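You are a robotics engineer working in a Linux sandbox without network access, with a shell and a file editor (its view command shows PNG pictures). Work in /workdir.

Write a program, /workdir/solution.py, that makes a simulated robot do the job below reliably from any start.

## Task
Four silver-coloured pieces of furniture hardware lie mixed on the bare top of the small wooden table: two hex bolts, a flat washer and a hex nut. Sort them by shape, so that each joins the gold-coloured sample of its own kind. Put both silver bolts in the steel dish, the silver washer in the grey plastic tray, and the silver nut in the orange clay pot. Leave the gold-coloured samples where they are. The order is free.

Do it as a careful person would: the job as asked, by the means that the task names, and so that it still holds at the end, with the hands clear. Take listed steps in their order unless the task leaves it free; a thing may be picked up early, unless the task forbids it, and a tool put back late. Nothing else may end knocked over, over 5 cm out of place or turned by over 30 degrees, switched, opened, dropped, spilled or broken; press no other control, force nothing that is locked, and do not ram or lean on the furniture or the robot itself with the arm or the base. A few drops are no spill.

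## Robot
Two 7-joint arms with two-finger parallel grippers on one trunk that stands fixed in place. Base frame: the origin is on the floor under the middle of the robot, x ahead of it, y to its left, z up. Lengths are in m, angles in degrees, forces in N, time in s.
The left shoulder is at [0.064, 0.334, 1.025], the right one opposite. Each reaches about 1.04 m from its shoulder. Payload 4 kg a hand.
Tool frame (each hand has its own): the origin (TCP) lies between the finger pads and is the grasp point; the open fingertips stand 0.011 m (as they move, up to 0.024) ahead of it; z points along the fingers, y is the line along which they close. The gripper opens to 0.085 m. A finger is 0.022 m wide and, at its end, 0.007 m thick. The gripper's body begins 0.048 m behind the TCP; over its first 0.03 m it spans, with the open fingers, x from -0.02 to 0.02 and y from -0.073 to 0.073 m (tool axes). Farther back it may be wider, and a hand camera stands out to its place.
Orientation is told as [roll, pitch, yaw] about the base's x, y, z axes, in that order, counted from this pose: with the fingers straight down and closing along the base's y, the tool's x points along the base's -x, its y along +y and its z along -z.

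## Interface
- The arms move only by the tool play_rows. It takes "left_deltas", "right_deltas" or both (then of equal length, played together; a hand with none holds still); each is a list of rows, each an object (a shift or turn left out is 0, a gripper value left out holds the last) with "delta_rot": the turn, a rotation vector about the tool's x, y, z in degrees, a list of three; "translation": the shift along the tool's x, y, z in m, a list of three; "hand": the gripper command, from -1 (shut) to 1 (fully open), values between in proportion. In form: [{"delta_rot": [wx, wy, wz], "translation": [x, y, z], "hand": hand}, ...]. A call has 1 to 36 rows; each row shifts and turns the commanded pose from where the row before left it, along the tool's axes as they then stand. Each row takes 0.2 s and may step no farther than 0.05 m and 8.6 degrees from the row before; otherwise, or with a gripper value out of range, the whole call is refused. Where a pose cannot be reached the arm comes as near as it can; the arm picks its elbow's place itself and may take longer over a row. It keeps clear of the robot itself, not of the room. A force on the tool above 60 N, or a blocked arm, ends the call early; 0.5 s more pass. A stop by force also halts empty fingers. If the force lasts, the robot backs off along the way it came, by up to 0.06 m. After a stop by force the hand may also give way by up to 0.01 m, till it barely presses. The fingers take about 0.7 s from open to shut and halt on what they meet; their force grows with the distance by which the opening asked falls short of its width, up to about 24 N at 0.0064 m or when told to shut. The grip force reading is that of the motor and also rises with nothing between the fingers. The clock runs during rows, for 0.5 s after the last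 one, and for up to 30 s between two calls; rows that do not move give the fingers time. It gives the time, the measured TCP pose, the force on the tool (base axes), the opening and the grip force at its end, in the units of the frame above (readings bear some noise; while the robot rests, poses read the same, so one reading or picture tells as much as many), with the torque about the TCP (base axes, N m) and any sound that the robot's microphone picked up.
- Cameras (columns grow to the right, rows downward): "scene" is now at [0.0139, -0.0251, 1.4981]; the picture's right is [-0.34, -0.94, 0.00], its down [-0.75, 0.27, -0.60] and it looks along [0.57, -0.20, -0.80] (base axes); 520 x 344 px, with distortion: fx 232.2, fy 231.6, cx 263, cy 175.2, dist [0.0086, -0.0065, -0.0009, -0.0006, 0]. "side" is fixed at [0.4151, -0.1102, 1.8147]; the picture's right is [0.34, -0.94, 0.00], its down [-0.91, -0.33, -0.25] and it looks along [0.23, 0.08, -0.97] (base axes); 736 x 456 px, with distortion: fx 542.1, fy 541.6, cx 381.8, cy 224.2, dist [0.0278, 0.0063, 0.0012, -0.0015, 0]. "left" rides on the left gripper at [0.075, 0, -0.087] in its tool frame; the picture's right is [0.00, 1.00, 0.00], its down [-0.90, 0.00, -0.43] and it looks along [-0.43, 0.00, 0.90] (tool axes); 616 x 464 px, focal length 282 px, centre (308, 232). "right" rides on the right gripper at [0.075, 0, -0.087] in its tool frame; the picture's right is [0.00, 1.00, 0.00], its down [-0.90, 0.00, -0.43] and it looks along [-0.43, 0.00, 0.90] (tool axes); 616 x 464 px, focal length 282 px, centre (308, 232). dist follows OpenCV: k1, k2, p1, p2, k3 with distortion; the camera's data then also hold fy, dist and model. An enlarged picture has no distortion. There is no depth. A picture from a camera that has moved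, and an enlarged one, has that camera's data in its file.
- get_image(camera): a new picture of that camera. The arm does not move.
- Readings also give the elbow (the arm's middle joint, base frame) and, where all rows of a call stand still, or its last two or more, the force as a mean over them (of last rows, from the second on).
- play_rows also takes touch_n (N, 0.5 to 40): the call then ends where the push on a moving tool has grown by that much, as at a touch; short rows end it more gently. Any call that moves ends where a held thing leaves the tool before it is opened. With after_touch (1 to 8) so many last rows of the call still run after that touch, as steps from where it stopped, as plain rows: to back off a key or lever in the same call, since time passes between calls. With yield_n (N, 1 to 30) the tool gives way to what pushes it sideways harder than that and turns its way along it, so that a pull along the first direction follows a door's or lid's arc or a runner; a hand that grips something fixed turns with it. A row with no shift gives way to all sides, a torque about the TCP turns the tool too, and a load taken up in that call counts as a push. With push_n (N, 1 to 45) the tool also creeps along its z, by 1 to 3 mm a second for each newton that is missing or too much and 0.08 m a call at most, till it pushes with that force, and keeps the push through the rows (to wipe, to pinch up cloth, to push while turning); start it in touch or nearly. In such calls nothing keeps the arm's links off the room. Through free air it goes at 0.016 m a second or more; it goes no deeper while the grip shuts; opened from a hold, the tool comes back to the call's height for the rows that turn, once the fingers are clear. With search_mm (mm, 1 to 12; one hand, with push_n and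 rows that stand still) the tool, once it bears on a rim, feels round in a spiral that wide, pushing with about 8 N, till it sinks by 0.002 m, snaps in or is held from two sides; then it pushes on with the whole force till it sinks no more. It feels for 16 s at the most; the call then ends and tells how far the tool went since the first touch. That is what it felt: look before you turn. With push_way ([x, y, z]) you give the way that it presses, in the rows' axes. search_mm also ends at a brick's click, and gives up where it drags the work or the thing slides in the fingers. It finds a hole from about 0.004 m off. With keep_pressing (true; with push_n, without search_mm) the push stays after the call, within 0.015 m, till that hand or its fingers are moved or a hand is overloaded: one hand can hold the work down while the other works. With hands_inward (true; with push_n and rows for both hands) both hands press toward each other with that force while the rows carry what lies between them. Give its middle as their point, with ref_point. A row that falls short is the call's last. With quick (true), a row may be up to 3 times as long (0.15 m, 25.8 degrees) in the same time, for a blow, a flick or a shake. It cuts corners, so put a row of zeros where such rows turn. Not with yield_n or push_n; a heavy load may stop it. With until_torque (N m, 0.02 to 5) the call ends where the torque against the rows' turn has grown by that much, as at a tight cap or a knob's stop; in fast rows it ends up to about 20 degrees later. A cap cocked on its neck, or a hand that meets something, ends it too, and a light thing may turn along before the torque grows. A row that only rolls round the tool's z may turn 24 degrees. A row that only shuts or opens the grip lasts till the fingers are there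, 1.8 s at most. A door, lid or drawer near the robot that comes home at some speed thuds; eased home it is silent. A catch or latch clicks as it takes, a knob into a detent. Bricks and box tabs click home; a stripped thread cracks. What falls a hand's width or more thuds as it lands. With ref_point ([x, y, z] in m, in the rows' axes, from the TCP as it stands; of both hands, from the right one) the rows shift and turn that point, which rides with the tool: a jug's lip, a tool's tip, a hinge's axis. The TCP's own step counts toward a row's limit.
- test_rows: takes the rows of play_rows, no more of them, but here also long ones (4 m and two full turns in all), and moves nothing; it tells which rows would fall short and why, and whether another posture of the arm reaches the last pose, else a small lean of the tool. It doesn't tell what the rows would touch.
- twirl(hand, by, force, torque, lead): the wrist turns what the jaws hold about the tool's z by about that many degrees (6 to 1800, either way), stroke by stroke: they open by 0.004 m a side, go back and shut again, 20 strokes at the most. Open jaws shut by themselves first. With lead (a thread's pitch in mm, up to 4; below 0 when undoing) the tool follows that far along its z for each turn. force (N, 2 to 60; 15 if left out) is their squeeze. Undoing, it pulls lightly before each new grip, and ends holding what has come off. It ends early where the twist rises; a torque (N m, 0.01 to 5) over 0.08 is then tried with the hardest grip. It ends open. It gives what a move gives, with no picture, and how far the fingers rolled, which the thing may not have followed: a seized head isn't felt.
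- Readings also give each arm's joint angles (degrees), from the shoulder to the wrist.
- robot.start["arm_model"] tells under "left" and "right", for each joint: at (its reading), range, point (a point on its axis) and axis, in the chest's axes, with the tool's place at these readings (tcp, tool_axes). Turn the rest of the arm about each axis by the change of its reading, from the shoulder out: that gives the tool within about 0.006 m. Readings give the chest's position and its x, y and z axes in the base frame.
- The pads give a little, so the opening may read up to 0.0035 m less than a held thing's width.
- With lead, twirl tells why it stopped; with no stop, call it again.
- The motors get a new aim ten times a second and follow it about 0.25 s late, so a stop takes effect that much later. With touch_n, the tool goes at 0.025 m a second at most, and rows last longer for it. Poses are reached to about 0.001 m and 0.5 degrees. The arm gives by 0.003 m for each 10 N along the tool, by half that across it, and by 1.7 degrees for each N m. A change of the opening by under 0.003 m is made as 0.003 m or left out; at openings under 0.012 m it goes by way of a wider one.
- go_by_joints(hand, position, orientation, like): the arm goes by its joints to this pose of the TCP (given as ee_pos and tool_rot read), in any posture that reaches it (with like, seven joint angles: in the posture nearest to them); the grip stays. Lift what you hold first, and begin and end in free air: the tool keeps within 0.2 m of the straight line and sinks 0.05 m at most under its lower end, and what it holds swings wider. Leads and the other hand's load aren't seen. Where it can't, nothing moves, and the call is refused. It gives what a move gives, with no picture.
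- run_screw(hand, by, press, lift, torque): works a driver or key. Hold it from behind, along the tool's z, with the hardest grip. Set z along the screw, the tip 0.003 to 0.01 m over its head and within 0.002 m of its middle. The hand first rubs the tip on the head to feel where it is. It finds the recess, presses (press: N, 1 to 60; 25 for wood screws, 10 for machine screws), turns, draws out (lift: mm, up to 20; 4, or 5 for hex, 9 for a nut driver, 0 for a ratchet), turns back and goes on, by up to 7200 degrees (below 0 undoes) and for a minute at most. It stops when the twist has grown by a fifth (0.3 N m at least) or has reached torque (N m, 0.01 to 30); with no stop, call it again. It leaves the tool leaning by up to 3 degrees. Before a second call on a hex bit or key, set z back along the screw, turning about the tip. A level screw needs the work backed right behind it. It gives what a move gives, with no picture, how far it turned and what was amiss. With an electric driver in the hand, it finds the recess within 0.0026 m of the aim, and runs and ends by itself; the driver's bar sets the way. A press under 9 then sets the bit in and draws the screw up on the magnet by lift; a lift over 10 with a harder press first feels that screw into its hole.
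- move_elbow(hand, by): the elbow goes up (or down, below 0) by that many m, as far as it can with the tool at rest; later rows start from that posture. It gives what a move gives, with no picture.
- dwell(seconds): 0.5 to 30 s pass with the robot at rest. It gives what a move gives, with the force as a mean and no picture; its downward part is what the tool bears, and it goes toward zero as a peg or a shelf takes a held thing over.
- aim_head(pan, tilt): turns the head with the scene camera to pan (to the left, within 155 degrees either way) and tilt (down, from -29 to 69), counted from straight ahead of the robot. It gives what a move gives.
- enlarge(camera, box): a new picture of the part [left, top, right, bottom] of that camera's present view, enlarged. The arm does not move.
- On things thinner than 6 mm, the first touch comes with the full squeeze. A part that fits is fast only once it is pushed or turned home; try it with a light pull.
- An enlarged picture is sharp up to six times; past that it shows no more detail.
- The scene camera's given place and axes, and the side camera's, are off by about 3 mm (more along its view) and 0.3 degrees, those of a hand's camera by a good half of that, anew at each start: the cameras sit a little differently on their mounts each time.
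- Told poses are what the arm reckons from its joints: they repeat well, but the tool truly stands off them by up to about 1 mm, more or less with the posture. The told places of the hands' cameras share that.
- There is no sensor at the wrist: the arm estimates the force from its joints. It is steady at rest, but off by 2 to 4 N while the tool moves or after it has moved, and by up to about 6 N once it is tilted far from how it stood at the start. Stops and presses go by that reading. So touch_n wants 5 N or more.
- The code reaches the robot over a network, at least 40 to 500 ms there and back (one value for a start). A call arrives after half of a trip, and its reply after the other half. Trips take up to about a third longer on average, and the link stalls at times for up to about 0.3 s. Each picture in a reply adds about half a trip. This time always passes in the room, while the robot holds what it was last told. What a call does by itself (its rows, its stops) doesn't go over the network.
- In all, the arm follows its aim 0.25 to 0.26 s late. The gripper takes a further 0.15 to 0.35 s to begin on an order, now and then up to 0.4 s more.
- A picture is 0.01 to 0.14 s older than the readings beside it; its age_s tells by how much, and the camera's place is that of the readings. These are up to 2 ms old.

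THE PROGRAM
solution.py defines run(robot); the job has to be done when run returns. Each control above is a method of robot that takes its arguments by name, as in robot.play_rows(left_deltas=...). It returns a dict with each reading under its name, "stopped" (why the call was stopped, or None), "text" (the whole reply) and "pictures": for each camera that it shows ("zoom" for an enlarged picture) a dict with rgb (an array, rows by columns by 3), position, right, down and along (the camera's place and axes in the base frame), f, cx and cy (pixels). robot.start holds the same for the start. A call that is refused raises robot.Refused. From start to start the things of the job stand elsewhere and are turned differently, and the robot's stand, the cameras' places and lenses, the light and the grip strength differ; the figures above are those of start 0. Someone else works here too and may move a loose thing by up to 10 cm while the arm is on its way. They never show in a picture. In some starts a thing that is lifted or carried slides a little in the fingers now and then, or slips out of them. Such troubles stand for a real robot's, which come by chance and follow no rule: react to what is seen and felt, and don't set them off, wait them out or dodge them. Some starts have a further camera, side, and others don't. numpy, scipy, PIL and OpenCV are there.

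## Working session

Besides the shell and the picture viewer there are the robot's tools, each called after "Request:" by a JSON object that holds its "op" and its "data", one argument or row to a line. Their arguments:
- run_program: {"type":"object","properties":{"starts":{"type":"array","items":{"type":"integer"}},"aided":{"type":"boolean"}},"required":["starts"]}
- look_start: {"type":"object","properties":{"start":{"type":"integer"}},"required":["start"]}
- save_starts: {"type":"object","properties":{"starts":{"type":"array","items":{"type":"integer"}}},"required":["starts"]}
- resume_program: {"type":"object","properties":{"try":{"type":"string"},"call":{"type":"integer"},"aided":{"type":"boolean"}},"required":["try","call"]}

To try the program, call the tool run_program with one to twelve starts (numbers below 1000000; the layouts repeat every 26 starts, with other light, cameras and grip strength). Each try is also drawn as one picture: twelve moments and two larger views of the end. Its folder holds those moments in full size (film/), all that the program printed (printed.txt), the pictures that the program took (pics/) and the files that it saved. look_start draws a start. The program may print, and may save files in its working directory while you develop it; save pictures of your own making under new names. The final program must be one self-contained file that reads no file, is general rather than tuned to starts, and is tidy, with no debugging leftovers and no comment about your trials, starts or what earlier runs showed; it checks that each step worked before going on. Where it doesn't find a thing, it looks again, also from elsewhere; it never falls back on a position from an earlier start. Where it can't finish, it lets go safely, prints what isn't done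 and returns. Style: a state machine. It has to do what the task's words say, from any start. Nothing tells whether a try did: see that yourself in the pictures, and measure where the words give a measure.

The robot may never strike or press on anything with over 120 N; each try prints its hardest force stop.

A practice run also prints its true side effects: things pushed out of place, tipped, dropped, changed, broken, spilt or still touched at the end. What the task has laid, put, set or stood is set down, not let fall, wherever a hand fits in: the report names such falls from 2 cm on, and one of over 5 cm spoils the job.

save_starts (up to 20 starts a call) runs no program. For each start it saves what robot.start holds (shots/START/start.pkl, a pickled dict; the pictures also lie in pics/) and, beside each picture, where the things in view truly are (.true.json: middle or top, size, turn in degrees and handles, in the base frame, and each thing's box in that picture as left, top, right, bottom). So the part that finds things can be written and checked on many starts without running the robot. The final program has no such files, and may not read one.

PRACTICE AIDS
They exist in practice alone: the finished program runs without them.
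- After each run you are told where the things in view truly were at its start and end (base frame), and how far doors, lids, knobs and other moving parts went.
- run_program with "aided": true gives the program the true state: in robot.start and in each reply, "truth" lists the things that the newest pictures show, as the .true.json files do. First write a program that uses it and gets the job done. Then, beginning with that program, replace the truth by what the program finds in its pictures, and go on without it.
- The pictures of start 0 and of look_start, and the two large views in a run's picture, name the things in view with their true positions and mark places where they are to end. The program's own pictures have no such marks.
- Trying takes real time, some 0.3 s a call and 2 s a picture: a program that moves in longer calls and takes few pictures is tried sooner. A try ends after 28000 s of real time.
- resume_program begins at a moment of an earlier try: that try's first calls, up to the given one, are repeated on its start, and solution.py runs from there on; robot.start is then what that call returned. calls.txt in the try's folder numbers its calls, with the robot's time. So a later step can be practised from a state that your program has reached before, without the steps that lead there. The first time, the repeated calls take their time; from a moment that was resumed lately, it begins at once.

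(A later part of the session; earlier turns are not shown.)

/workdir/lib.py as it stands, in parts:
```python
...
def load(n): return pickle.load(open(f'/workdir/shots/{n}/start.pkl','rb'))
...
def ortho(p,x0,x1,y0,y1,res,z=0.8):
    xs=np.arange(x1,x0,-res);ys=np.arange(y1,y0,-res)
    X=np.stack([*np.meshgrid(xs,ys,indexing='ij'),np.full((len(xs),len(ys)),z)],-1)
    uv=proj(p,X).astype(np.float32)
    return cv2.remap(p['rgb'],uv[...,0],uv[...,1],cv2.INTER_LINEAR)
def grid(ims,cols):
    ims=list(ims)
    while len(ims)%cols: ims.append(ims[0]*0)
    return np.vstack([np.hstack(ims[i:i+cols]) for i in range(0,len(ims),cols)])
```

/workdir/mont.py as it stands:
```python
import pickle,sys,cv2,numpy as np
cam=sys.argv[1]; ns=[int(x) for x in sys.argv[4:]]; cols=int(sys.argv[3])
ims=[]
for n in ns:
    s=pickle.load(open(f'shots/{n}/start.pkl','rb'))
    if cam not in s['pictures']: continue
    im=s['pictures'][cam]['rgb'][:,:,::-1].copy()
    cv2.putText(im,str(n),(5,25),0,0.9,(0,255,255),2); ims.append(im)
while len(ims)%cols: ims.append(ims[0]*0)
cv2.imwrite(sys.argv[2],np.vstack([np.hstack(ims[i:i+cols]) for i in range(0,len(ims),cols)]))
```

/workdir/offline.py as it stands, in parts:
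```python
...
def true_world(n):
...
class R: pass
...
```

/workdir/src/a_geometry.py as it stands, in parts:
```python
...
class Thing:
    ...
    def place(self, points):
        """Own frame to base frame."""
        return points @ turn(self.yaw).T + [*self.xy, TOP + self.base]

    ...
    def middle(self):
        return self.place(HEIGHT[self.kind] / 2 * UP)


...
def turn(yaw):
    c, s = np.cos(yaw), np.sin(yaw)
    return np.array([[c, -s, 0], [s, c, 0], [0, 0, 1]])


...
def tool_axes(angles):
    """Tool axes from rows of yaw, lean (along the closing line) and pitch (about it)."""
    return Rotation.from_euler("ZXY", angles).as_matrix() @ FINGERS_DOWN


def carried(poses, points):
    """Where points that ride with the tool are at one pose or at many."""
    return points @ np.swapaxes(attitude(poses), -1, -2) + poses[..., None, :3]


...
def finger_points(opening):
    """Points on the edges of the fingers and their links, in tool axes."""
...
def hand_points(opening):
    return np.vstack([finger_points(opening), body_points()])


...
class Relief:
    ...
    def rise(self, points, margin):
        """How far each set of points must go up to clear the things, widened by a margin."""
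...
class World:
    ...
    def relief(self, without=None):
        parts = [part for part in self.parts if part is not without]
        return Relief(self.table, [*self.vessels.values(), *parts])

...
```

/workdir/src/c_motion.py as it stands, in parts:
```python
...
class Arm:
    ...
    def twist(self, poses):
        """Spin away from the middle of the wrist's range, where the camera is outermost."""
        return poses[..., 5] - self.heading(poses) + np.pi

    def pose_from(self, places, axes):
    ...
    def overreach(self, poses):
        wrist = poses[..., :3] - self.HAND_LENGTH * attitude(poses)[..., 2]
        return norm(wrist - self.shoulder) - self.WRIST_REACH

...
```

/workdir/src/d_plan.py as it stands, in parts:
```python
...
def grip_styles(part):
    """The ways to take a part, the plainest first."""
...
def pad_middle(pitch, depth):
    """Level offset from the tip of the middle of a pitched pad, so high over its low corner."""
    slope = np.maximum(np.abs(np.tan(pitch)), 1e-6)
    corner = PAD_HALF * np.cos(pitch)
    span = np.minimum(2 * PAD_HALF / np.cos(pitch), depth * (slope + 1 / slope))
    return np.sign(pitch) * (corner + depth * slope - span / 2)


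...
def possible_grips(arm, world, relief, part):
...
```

View /workdir/start0/pics/000_side.png

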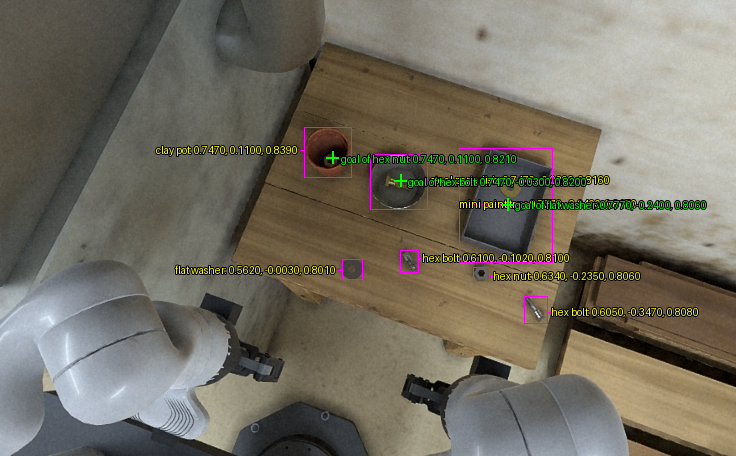

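```bash
cd /workdir && python3 mont.py scene v/scn.png 3 0 4 6 12 13 16 19 21 28 && python3 -c "
from lib import *
for n in range(40):
    s=load(n); print(n, np.round(s['left_ee_pos'],2), np.round(s['left_joint angles']).astype(int), np.round(s['right_ee_pos'],2), np.round(s['right_joint angles']).astype(int), s['head pan, tilt'] if 'head pan, tilt' in s else '')
print(list(s.keys())); print(s['arm_model']['right']['range']); print({k:(v if k!='rgb' else 0) for k,v in s['pictures']['scene'].items()})
"
```

```text
0 [0.37 0.07 1.14] [ 41  13   1  75   0  92 140] [ 0.4  -0.22  1.14] [-33  16 -68  80  14  93 147] [-19.7, 52.9]
1 [0.37 0.08 1.15] [ 36  11  -4  75   1  94 140] [ 0.45 -0.31  1.12] [-48  33 -90  81  33  98 143] [-4.1, 55.6]
2 [0.45 0.1  1.13] [ 18  20 -20  68   7  93 144] [ 0.36 -0.28  1.16] [110 -23  70  88  22 100 142] [-3.1, 49.2]
3 [0.44 0.15 1.12] [  2  17 -34  76  10  90 145] [ 0.39 -0.25  1.13] [-48  18 -85  86  18  92 144] [0.1, 37.0]
4 [0.27 0.61 1.24] [ -41    7   17   64   -2  109 -123] [ 0.4  -0.22  1.13] [-38  21 -80  82  21  94 140] [-2.1, 42.7]
5 [0.44 0.14 1.12] [  2  18 -36  74  11  91 144] [ 0.4  -0.23  1.14] [-36  15 -69  82  14  92 148] [0.6, 48.9]
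6 [0.43 0.17 1.12] [ -6  15 -40  78  10  90 147] [ 0.41 -0.21  1.15] [-29  15 -64  78  14  95 147] [-18.8, 45.2]
7 [0.45 0.09 1.07] [ 13  22 -28  77  10  83 140] [ 0.38 -0.26  1.14] [120 -28  71  89  27 100 134] [-14.8, 53.8]
8 [0.43 0.16 1.1 ] [  6  15 -25  80   6  87 149] [ 0.41 -0.2   1.14] [-21  15 -56  78  12  93 147] [-20.6, 55.6]
9 [0.36 0.12 1.15] [ 28   8  -9  78   1  94 143] [ 0.43 -0.33  1.11] [122 -36  78  87  36  99 141] [5.6, 44.6]
10 [0.35 0.13 1.2 ] [ 32   6  -3  72   0 102 146] [ 0.42 -0.18  1.15] [ -5  14 -37  74   8  95 150] [2.9, 44.7]
11 [0.45 0.12 1.13] [ 14  19 -24  69   8  94 144] [ 0.35 -0.29  1.16] [113 -31  62  90  28 104 133] [-11.4, 37.2]
12 [0.33 0.43 1.2 ] [ -28   -2   -7   81    0  102 -159] [0.38 0.02 1.07] [ 48  22   0  75   0  83 132] [10.4, 54.8]
13 [0.35 0.13 1.17] [ 30   6  -5  77   0  97 145] [ 0.32 -0.2   1.2 ] [ 27  -2   0  81   0 101 153] [-0.1, 35.6]
14 [0.35 0.14 1.2 ] [ 33   5   1  73   0 102 147] [ 0.42 -0.2   1.13] [-20  15 -54  80  12  91 148] [3.7, 40.2]
15 [0.45 0.11 1.09] [ 14  20 -24  75   8  87 143] [ 0.42 -0.19  1.09] [-27  22 -69  86  20  86 138] [-5.9, 41.7]
16 [0.33 0.18 1.18] [ 27   0  -3  82   0  97 151] [ 0.43 -0.16  1.09] [ -4  18 -41  82  12  85 144] [21.8, 51.4]
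17 [0.44 0.13 1.09] [  5  20 -34  78  11  86 142] [ 0.4  -0.22  1.13] [-39  21 -81  82  21  94 140] [4.9, 52.1]
18 [0.37 0.06 1.15] [ 41  14   0  72   0  95 139] [ 0.46 -0.29  1.09] [-43  30 -81  83  30  91 144] [-10.3, 50.1]
19 [0.27 0.26 1.1 ] [ 55 -16  26 109   7  85 150] [ 0.38 -0.02  1.07] [ 43  18  -1  80   0  82 135] [16.4, 51.8]
20 [0.43 0.17 1.11] [ -9  17 -45  80  12  88 145] [ 0.43 -0.17  1.12] [ -4  15 -37  78   9  90 148] [-15.9, 38.5]
21 [0.36 0.29 1.19] [ 10  -1   3  81   0 100 172] [ 0.37 -0.06  1.14] [ 41  14   0  73   0  93 139] [21.1, 54.9]
22 [0.36 0.11 1.16] [ 27   8 -11  77   2  95 142] [ 0.41 -0.2   1.14] [-22  15 -56  78  12  93 147] [-17.1, 42.7]
23 [0.36 0.11 1.18] [ 27   9 -12  72   2  99 142] [ 0.33 -0.17  1.19] [ 34   1   4  80   0 100 150] [-12.8, 56.3]
24 [0.37 0.06 1.18] [ 40  15  -2  64   0 101 138] [ 0.37 -0.28  1.18] [111 -22  71  85  21 102 143] [-24.1, 43.8]
25 [0.44 0.12 1.1 ] [  9  20 -30  75  10  87 142] [ 0.32 -0.19  1.19] [ 32  -2   5  82   0 100 152] [-20.5, 50.3]
26 [0.45 0.09 1.12] [ 17  22 -25  67   9  93 141] [ 0.43 -0.34  1.11] [118 -33  81  89  32  96 145] [-14.9, 54.4]
27 [0.45 0.08 1.1 ] [ 19  22 -20  70   7  89 142] [ 0.37 -0.28  1.17] [111 -22  70  85  22 102 142] [-5.6, 38.6]
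28 [0.37 0.09 1.16] [ 28  11 -13  73   3  96 139] [ 0.47 -0.37  1.09] [  42   22   72   84  -21   89 -151] [-9.2, 35.3]
29 [0.43 0.15 1.14] [  8  16 -25  71   7  94 148] [ 0.38 -0.25  1.15] [-51  20 -91  83  20  97 143] [-11.8, 42.6]
30 [0.43 0.17 1.15] [  5  13 -25  74   6  94 152] [ 0.41 -0.21  1.12] [-35  22 -79  84  22  92 138] [2.7, 44.9]
31 [0.36 0.11 1.18] [ 30   9  -7  73   1  98 143] [ 0.39 -0.24  1.14] [-46  22 -89  84  22  95 140] [14.3, 40.7]
32 [0.43 0.17 1.09] [-10  18 -48  82  13  85 143] [ 0.39 -0.24  1.11] [-46  23 -89  88  23  91 138] [12.3, 36.3]
33 [0.44 0.12 1.09] [ 17  18 -16  77   5  86 147] [ 0.39 -0.24  1.16] [-46  19 -85  79  19  99 144] [-10.9, 56.0]
34 [0.36 0.1  1.17] [ 29  10 -10  73   2  98 142] [ 0.46 -0.29  1.11] [-43  29 -80  80  29  94 146] [-0.8, 48.8]
35 [0.37 0.06 1.18] [ 43  15   3  65  -1 100 140] [ 0.41 -0.21  1.17] [-19  13 -51  73  10  98 150] [-4.3, 42.4]
36 [0.34 0.16 1.2 ] [ 25   3  -7  75   0 102 148] [ 0.35 -0.14  1.19] [ 33   5   0  74   0 101 147] [-16.3, 43.0]
37 [0.36 0.09 1.14] [ 39  10   1  78   0  92 142] [ 0.38 -0.26  1.13] [124 -30  74  91  29  97 131] [-6.5, 54.3]
38 [0.33 0.44 1.2 ] [ -28   -3   -5   81    0  102 -158] [0.38 0.   1.09] [ 47  20   1  73   0  87 134] [11.9, 51.4]
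39 [0.35 0.12 1.17] [ 37   6   3  78   0  96 146] [ 0.39 -0.25  1.18] [131 -31  73  80  30 107 129] [-4.8, 34.3]
['stopped', 'text', 't', 'left_ee_pos', 'left_tool_rot', 'left_ft_force', 'left_torque', 'left_opening', 'left_finger_force', 'left_joint angles', 'left_elbow', 'right_ee_pos', 'right_tool_rot', 'right_ft_force', 'right_torque', 'right_opening', 'right_finger_force', 'right_joint angles', 'right_elbow', 'chest position', 'chest axes', 'head pan, tilt', 'pictures', 'arm_model']
[[-175.0, 175.0], [-126.0, 126.0], [-175.0, 175.0], [2.0, 145.0], [-175.0, 175.0], [-117.0, 117.0], [-175.0, 175.0]]
{'position': array([ 0.0321, -0.0075,  1.5248]), 'right': array([-0.0845, -0.9964,  0.    ]), 'down': array([-0.5614,  0.0476, -0.8261]), 'along': array([ 0.8232, -0.0698, -0.5635]), 'f': 210.2, 'cx': 263.0, 'cy': 175.2, 'fy': 209.7, 'dist': array([ 0.0086, -0.0065, -0.0009, -0.0006,  0.    ]), 'model': 'radial', 'age_s': 0.016, 'rgb': 0}
```

View /workdir/v/scn.png

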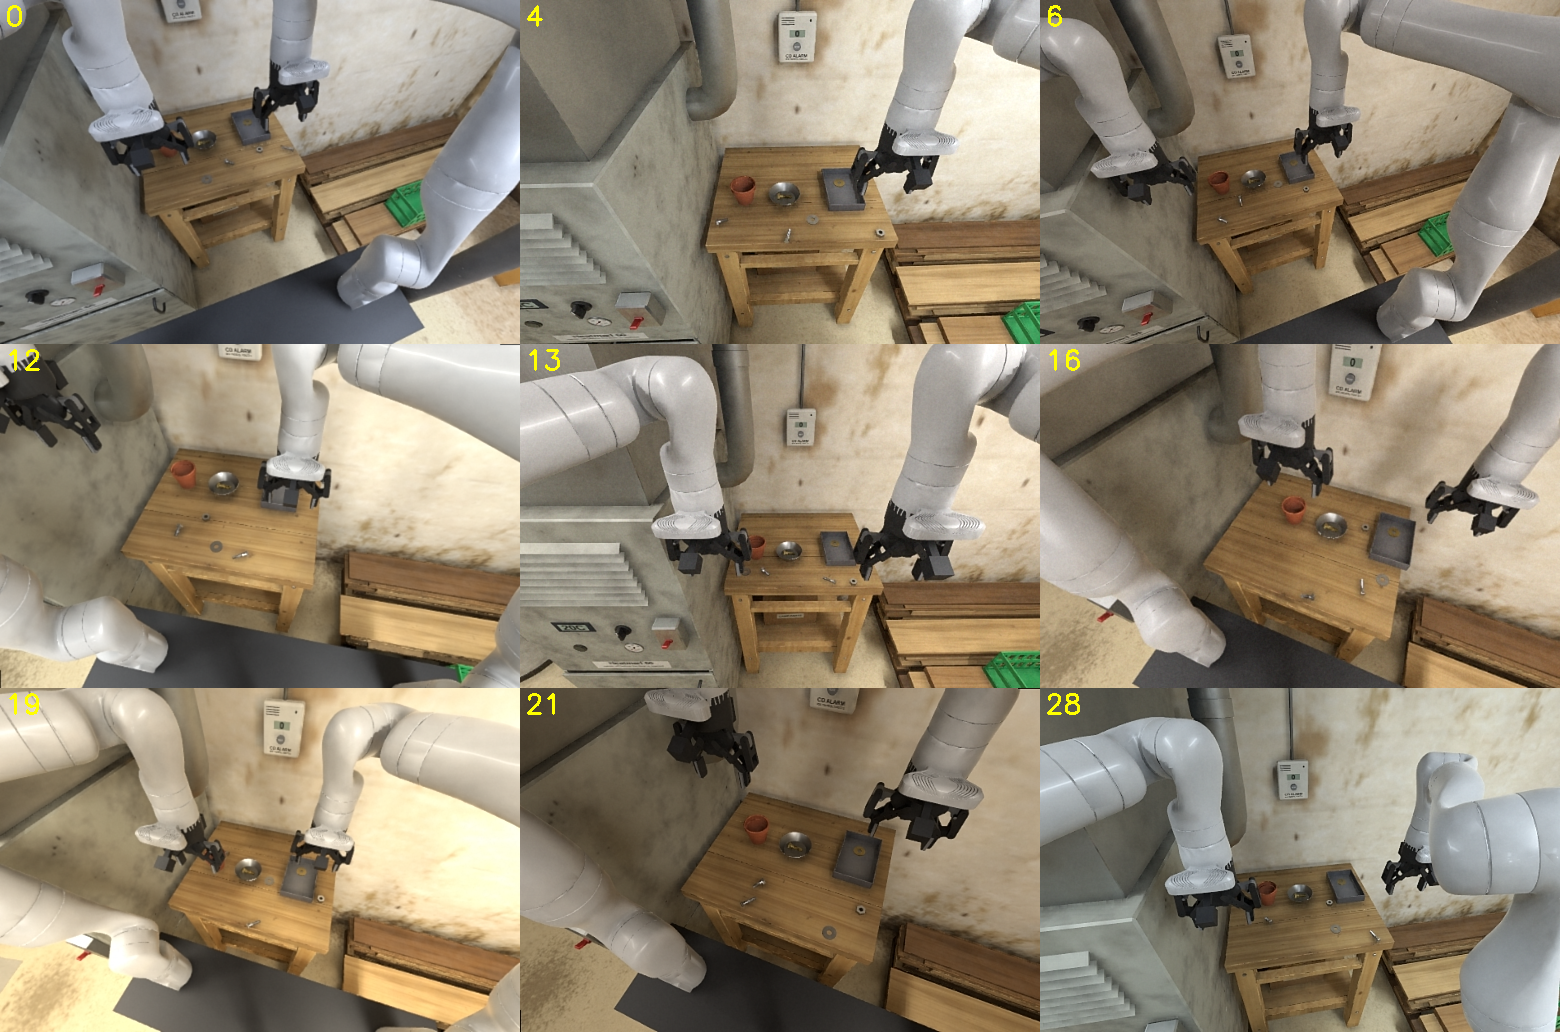

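```bash
cd /workdir && cat > t1.py <<'EOF'
from lib import *
rows=[]
for n in (0,6,13,19,28):
    s=load(n)
    for c in ('scene','left','right'):
        o=ortho(s['pictures'][c],0.1,1.25,-0.6,0.7,0.005)
        f=cv2.GaussianBlur(o.astype(np.float32),(0,0),0.8)+4
        ch=np.log(f[...,0]/f[...,2])
        rows+= [o, cv2.applyColorMap(np.clip(ch*200,0,255).astype(np.uint8),cv2.COLORMAP_JET)[...,::-1]]
cv2.imwrite('v/a.png',grid(rows,6)[...,::-1])
EOF
python3 t1.py
```

```text
(no output)
```

View /workdir/v/a.png

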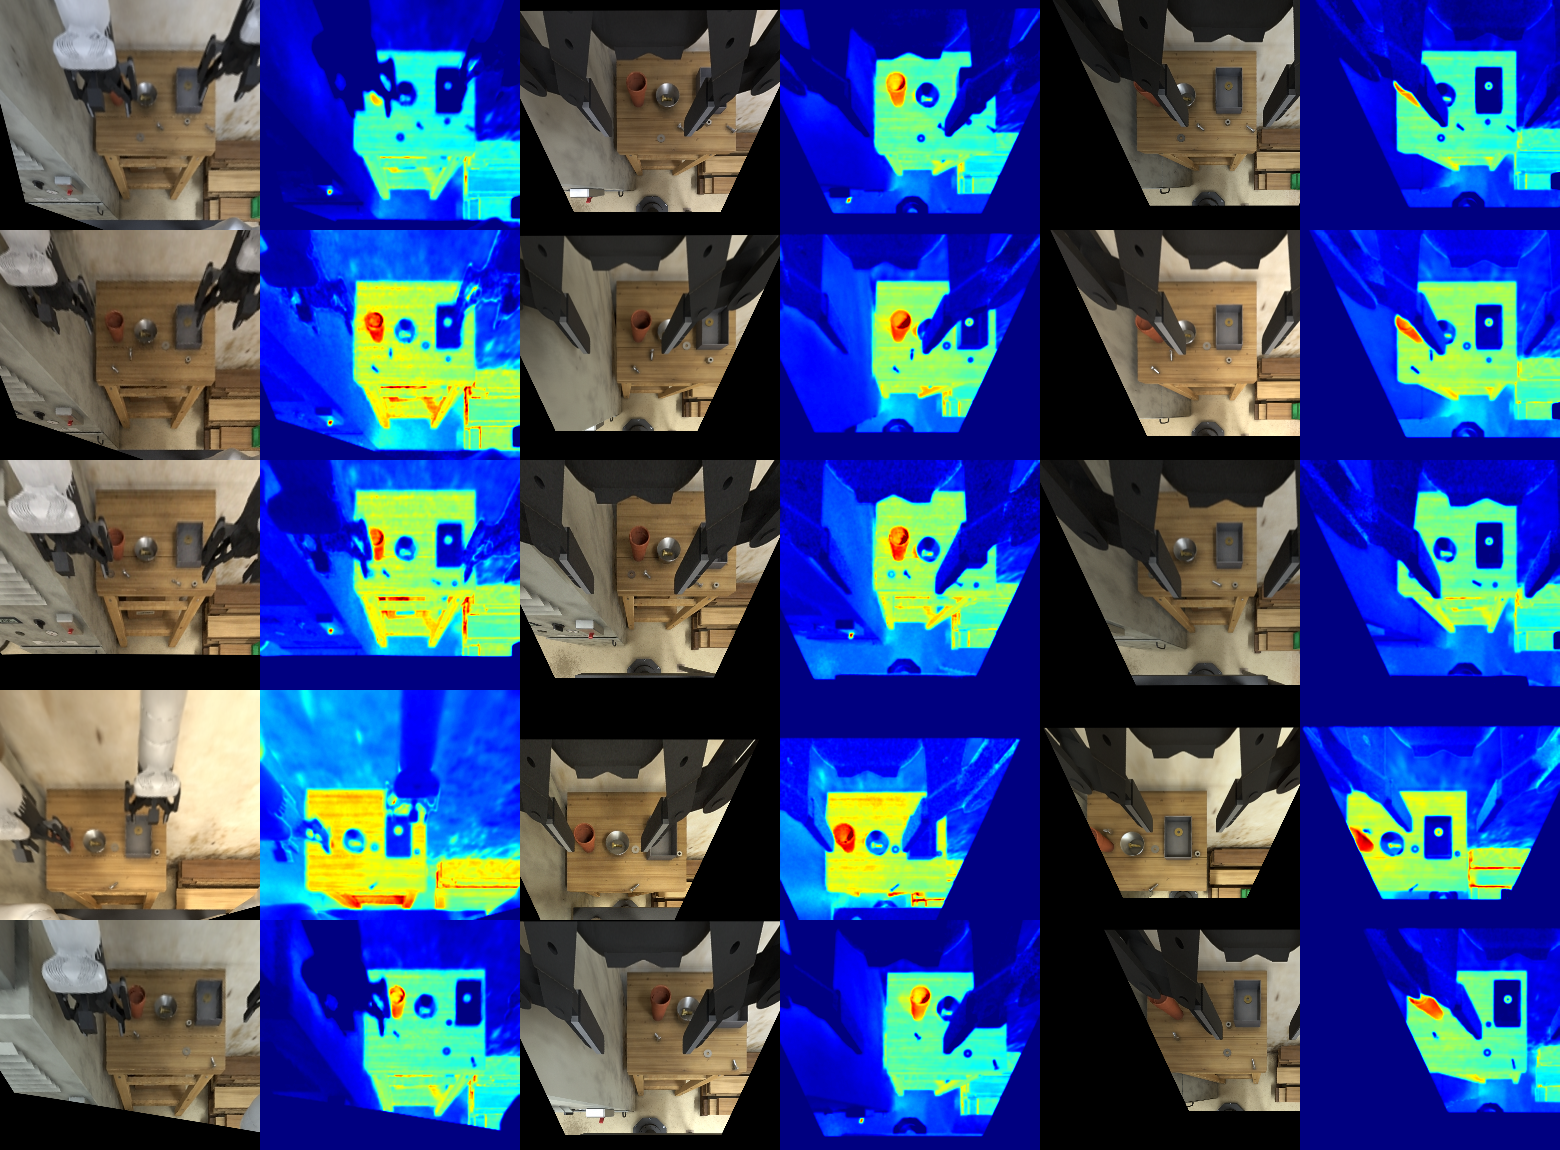

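```bash
cd /workdir && cat > t1.py <<'EOF'
from lib import *
P=pickle.load(open('runs/003_start0/pics.pkl','rb'))
rows=[]
for k in ('boltz','bolt2z','nutz','washerz','dishz','potz','tray','c'):
    o=P[k]['rgb']
    f=cv2.GaussianBlur(o.astype(np.float32),(0,0),1.2)+4
    ch=np.log(f[...,0]/f[...,2])
    rows+= [cv2.resize(x,(400,300),interpolation=cv2.INTER_AREA) for x in (o, cv2.applyColorMap(np.clip(ch*180+20,0,255).astype(np.uint8),cv2.COLORMAP_JET)[...,::-1])]
    print(k,P[k]['f'],P[k]['position'])
cv2.imwrite('v/a.png',grid(rows,4)[...,::-1])
EOF
python3 t1.py
```

```text
boltz 1092.0 [ 0.5307 -0.3464  1.0079]
bolt2z 1092.0 [ 0.5356 -0.1008  1.0084]
nutz 1092.0 [ 0.5598 -0.2338  1.0063]
washerz 1092.0 [ 0.4878 -0.0027  1.008 ]
dishz 606.7 [ 0.6528 -0.0634  1.0069]
potz 606.7 [0.6497 0.0376 1.0177]
tray 282.4 [ 0.6702 -0.2403  1.0253]
c 282.4 [ 0.5758 -0.079   1.1465]
```

View /workdir/v/a.png

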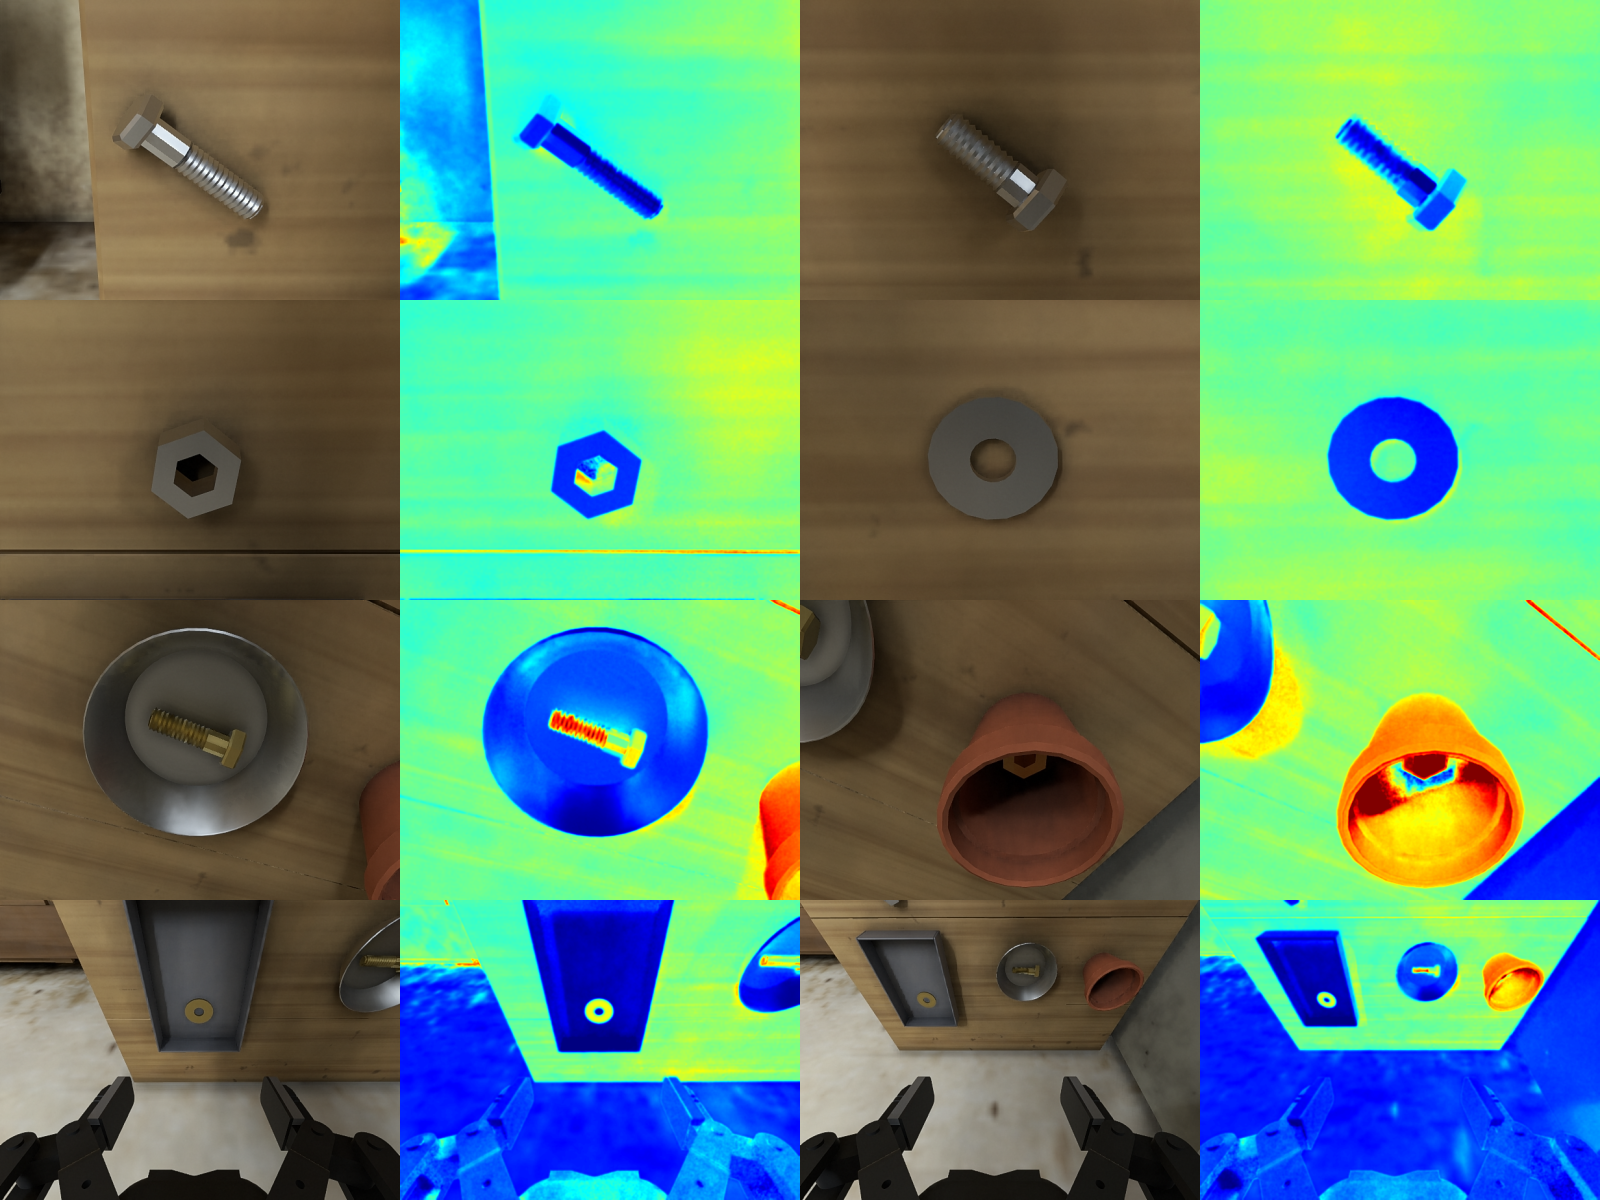

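```bash
cd /workdir && export OMP_NUM_THREADS=1 && python3 offline.py 19 && cat > dbg.py <<'EOF'
from offline import *
n=19
r=R(); r.start=load(n); arm=Arm(r,'right'); w=true_world(n)
print({k:v.xy for k,v in w.vessels.items()},[(p.kind,p.xy,p.yaw/DEG,p.length) for p in w.parts])
part=[p for p in w.parts if p.xy[1]>.33][0]
rel=w.relief(without=part)
for sk in (0,10,15,20,25,30,45):
  for pit in (35,40,45,50,55,60):
   for lean in (-12,0,12):
    op=.025+abs(sk)/2500
    best=None
    for y0 in (0,180):
      for sg in (1,-1):
        ax=tool_axes(np.array([part.yaw+(sk+y0)*DEG,lean*DEG,sg*pit*DEG]))
        if ax[1,2]<0 or ax[2,0]<0: continue
        pl=part.place(np.array([part.length/2-.024,0,.002])); pl[2]-=(finger_points(op)@ax.T)[:,2].min()
        p=arm.pose_from(pl,ax); pts=carried(p,hand_points(op))
        o,g,ri=arm.overreach(p),w.gap(pts).min(),rel.rise(pts,.002)
        if o<.02 and ri<.02: print(sk,pit,lean,'over %.3f gap %.3f rise %.3f twist %.0f'%(o,g,ri,arm.twist(p)/DEG))
EOF
python3 dbg.py
```

```text
19 bolt NO GRIP 0
19 nut #0 rel 0 [-6. 20.] op40 c1.6 | #0 fall 27 [0. 0.] tilt 15 t 1.6 0.2
{'dish': array([0.469, 0.22 ]), 'tray': array([0.499, 0.01 ]), 'pot': array([0.469, 0.36 ])} [('bolt', array([0.543, 0.357]), 256.0, 0.042), ('bolt', array([0.267, 0.131]), 129.0, 0.051), ('washer', array([0.457, 0.127]), 88.0, 0.04), ('nut', array([ 0.43 , -0.082]), 288.0, 0.028)]
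10 35 -12 over -0.004 gap 0.064 rise 0.014 twist 27
10 40 -12 over -0.024 gap 0.078 rise 0.013 twist 27
10 45 -12 over -0.043 gap 0.086 rise 0.015 twist 26
10 50 -12 over -0.060 gap 0.097 rise 0.016 twist 25
10 55 -12 over -0.076 gap 0.107 rise -0.002 twist 25
10 60 -12 over -0.089 gap 0.115 rise 0.005 twist 24
15 35 -12 over 0.011 gap 0.065 rise 0.012 twist 32
15 40 -12 over -0.007 gap 0.077 rise -0.002 twist 32
15 45 -12 over -0.025 gap 0.086 rise -0.002 twist 31
15 50 -12 over -0.041 gap 0.096 rise -0.002 twist 30
15 55 -12 over -0.055 gap 0.106 rise -0.002 twist 30
15 60 -12 over -0.068 gap 0.111 rise -0.002 twist 29
15 60 0 over -0.095 gap 0.117 rise -0.002 twist 36
20 40 -12 over 0.010 gap 0.068 rise -0.002 twist 37
20 45 -12 over -0.006 gap 0.076 rise -0.002 twist 36
20 50 -12 over -0.021 gap 0.078 rise -0.002 twist 35
20 50 0 over -0.058 gap 0.097 rise -0.002 twist 41
20 55 -12 over -0.034 gap 0.081 rise -0.002 twist 35
20 55 0 over -0.067 gap 0.108 rise -0.002 twist 41
20 60 -12 over -0.045 gap 0.085 rise -0.002 twist 34
20 60 0 over -0.075 gap 0.118 rise -0.002 twist 41
25 45 -12 over 0.014 gap 0.056 rise -0.002 twist 41
25 45 0 over -0.029 gap 0.087 rise -0.002 twist 46
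25 50 -12 over 0.001 gap 0.056 rise -0.002 twist 40
25 50 0 over -0.039 gap 0.097 rise -0.002 twist 46
25 55 -12 over -0.011 gap 0.058 rise -0.002 twist 40
25 55 0 over -0.047 gap 0.098 rise -0.002 twist 46
25 60 -12 over -0.021 gap 0.060 rise -0.002 twist 39
25 60 0 over -0.053 gap 0.094 rise -0.002 twist 46
30 45 0 over -0.011 gap 0.085 rise -0.002 twist 51
30 50 0 over -0.019 gap 0.080 rise -0.002 twist 51
30 55 -12 over 0.012 gap 0.035 rise -0.002 twist 45
30 55 0 over -0.025 gap 0.074 rise -0.002 twist 51
30 55 12 over -0.062 gap 0.106 rise -0.002 twist 57
30 60 -12 over 0.003 gap 0.035 rise -0.002 twist 44
30 60 0 over -0.029 gap 0.070 rise -0.002 twist 51
30 60 12 over -0.062 gap 0.103 rise -0.002 twist 58
45 35 12 over 0.002 gap 0.063 rise -0.002 twist 70
45 40 12 over 0.000 gap 0.076 rise -0.002 twist 70
45 45 12 over -0.000 gap 0.070 rise -0.002 twist 71
45 50 12 over 0.002 gap 0.056 rise -0.002 twist 72
45 55 12 over 0.005 gap 0.042 rise -0.002 twist 72
45 60 12 over 0.010 gap 0.029 rise -0.002 twist 73
```

```bash
cd /workdir && export OMP_NUM_THREADS=1 && cat > dbg.py <<'EOF'
from offline import *
n=19
r=R(); r.start=load(n); arm=Arm(r,'right'); w=true_world(n)
for part in w.parts[:2]:
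    rel=w.relief(without=part)
    gs=possible_grips(arm,w,rel,part); print(part.xy,len(gs))
    for g in gs[:5]: print(np.round(g.angles/DEG),g.opening,g.cost)
    if not gs:
        for st in grip_styles(part)[:1]:
            ax=tool_axes(np.array([[part.yaw,0,0],[part.yaw+np.pi,0,0]]))
            p=arm.pose_from(np.tile(part.middle(),(2,1)),ax)
            print(arm.twist(p)/DEG, arm.overreach(p), w.gap(carried(p,hand_points(.032))).min(-1))
EOF
python3 dbg.py
```

```text
[0.543 0.357] 0
[  21.1204572 -158.8795428] [0.11902899 0.11902899] [-0.05987048 -0.05987048]
[0.267 0.131] 440
[309.   0.   0.] 0.032 0.18161396917487205
[309.   0.   5.] 0.032 0.21176855892216265
[309.   0.  -5.] 0.032 0.2123834147807751
[309.   0.  10.] 0.032 0.3029397111897252
[309.   0. -10.] 0.032 0.3039837528231172
```

```bash
cd /workdir && export OMP_NUM_THREADS=1 && cat > dbg.py <<'EOF'
from offline import *
n=19
r=R(); r.start=load(n); arm=Arm(r,'right'); w=true_world(n)
part=[p for p in w.parts if p.xy[1]>.33][0]
rel=w.relief(without=part)
for sk in (15,20,25,30):
  for pit in (45,50,55):
   for lean in (-12,-6,0):
    for al in (0,.005,.01):
        op=.025+abs(sk)/2500
        yaw=part.yaw+sk*DEG
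        ax=tool_axes(np.array([yaw,lean*DEG,pit*DEG]))
        pl=part.place(np.array([part.length/2-.024+al,0,.002]))-turn(yaw)[:,0]*pad_middle(pit*DEG,.007); pl[2]-=(finger_points(op)@ax.T)[:,2].min()
        p=arm.pose_from(pl,ax); H=hand_points(op); pts=carried(p,H)
        o,g,ri=arm.overreach(p),w.gap(pts).min(),rel.rise(pts[:,None],.002)
        print(sk,pit,lean,al,'over %.3f gap %.3f rise %.3f'%(o,g,ri.max()),np.round(H[ri.argmax()]*1000),np.round((pts[ri.argmax()]-[.469,.36,.8])*1000), round(pad_middle(pit*DEG,.007),4))
EOF
python3 dbg.py | awk '$4==0'
```

```text
15 45 -12 0 over -0.020 gap 0.082 rise 0.014 [ 12. -46. -46.] [ 39. -17.  64.] 0.0078
15 45 -6 0 over -0.039 gap 0.080 rise 0.024 [ 12. -38. -43.] [ 41. -15.  54.] 0.0078
15 45 0 0 over -0.057 gap 0.082 rise 0.036 [ -4. -46. -50.] [ 29. -32.  42.] 0.0078
15 50 -12 0 over -0.036 gap 0.091 rise 0.016 [ 12. -46. -46.] [ 39. -20.  62.] 0.0083
15 50 -6 0 over -0.053 gap 0.090 rise 0.025 [  4. -46. -50.] [ 33. -29.  53.] 0.0083
15 50 0 0 over -0.070 gap 0.092 rise 0.038 [ -4. -46. -50.] [ 29. -34.  40.] 0.0083
15 55 -12 0 over -0.050 gap 0.101 rise 0.018 [ 12. -46. -46.] [ 38. -23.  60.] 0.0089
15 55 -6 0 over -0.066 gap 0.101 rise 0.028 [  4. -46. -50.] [ 32. -31.  50.] 0.0089
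15 55 0 0 over -0.081 gap 0.103 rise 0.037 [  8. -37. -42.] [ 39. -22.  41.] 0.0089
20 45 -12 0 over -0.002 gap 0.077 rise -0.002 [-11.  24.  -1.] [96.  2.  2.] 0.0078
20 45 -6 0 over -0.022 gap 0.080 rise 0.023 [ 12. -40. -43.] [ 41. -18.  55.] 0.0078
20 45 0 0 over -0.042 gap 0.082 rise 0.033 [  8. -38. -42.] [ 39. -20.  45.] 0.0078
20 50 -12 0 over -0.016 gap 0.079 rise -0.002 [-11.  24.  -1.] [96.  3.  2.] 0.0083
20 50 -6 0 over -0.035 gap 0.090 rise 0.023 [ 12. -43. -45.] [ 38. -22.  55.] 0.0083
20 50 0 0 over -0.053 gap 0.092 rise 0.032 [  4. -48. -51.] [ 30. -33.  46.] 0.0083
20 55 -12 0 over -0.029 gap 0.082 rise -0.002 [-11.  24.  -1.] [96.  4.  2.] 0.0089
20 55 -6 0 over -0.046 gap 0.101 rise 0.024 [ 12. -46. -47.] [ 35. -27.  54.] 0.0089
20 55 0 0 over -0.062 gap 0.103 rise 0.033 [ 12. -40. -43.] [ 37. -24.  45.] 0.0089
25 45 -12 0 over 0.018 gap 0.057 rise -0.002 [-11.  24.  -1.] [97.  4.  2.] 0.0078
25 45 -6 0 over -0.004 gap 0.080 rise 0.020 [ 12. -48. -47.] [ 36. -25.  58.] 0.0078
25 45 0 0 over -0.025 gap 0.082 rise 0.058 [  7. -30.  -8.] [43.  1. 20.] 0.0078
25 50 -12 0 over 0.004 gap 0.058 rise -0.002 [-11.  24.  -1.] [97.  5.  2.] 0.0083
25 50 -6 0 over -0.015 gap 0.080 rise -0.002 [-11.  24.  -1.] [98.  5.  2.] 0.0083
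25 50 0 0 over -0.035 gap 0.092 rise 0.058 [  7. -30.  -8.] [43.  1. 20.] 0.0083
25 55 -12 0 over -0.007 gap 0.059 rise -0.002 [-11.  24.  -1.] [96.  6.  2.] 0.0089
25 55 -6 0 over -0.025 gap 0.079 rise -0.002 [-11.  24.  -1.] [97.  6.  2.] 0.0089
25 55 0 0 over -0.043 gap 0.099 rise 0.057 [  7. -30.  -8.] [44.  0. 21.] 0.0089
30 45 -12 0 over 0.037 gap 0.038 rise -0.002 [-11.  26.  -1.] [97.  6.  2.] 0.0078
30 45 -6 0 over 0.015 gap 0.063 rise 0.052 [  7. -32.  -8.] [44. -2. 26.] 0.0078
30 45 0 0 over -0.007 gap 0.083 rise 0.058 [  7. -32.  -8.] [42. -2. 20.] 0.0078
30 50 -12 0 over 0.026 gap 0.037 rise -0.002 [-11.  26.  -1.] [97.  7.  2.] 0.0083
30 50 -6 0 over 0.005 gap 0.059 rise 0.052 [  7. -32.  -8.] [44. -2. 26.] 0.0083
30 50 0 0 over -0.016 gap 0.082 rise 0.058 [  7. -32.  -8.] [43. -2. 20.] 0.0083
30 55 -12 0 over 0.015 gap 0.037 rise -0.002 [-11.  26.  -1.] [97.  8.  2.] 0.0089
30 55 -6 0 over -0.003 gap 0.057 rise 0.051 [  7. -32.  -8.] [44. -2. 27.] 0.0089
30 55 0 0 over -0.022 gap 0.077 rise 0.057 [  7. -32.  -8.] [43. -3. 21.] 0.0089
```

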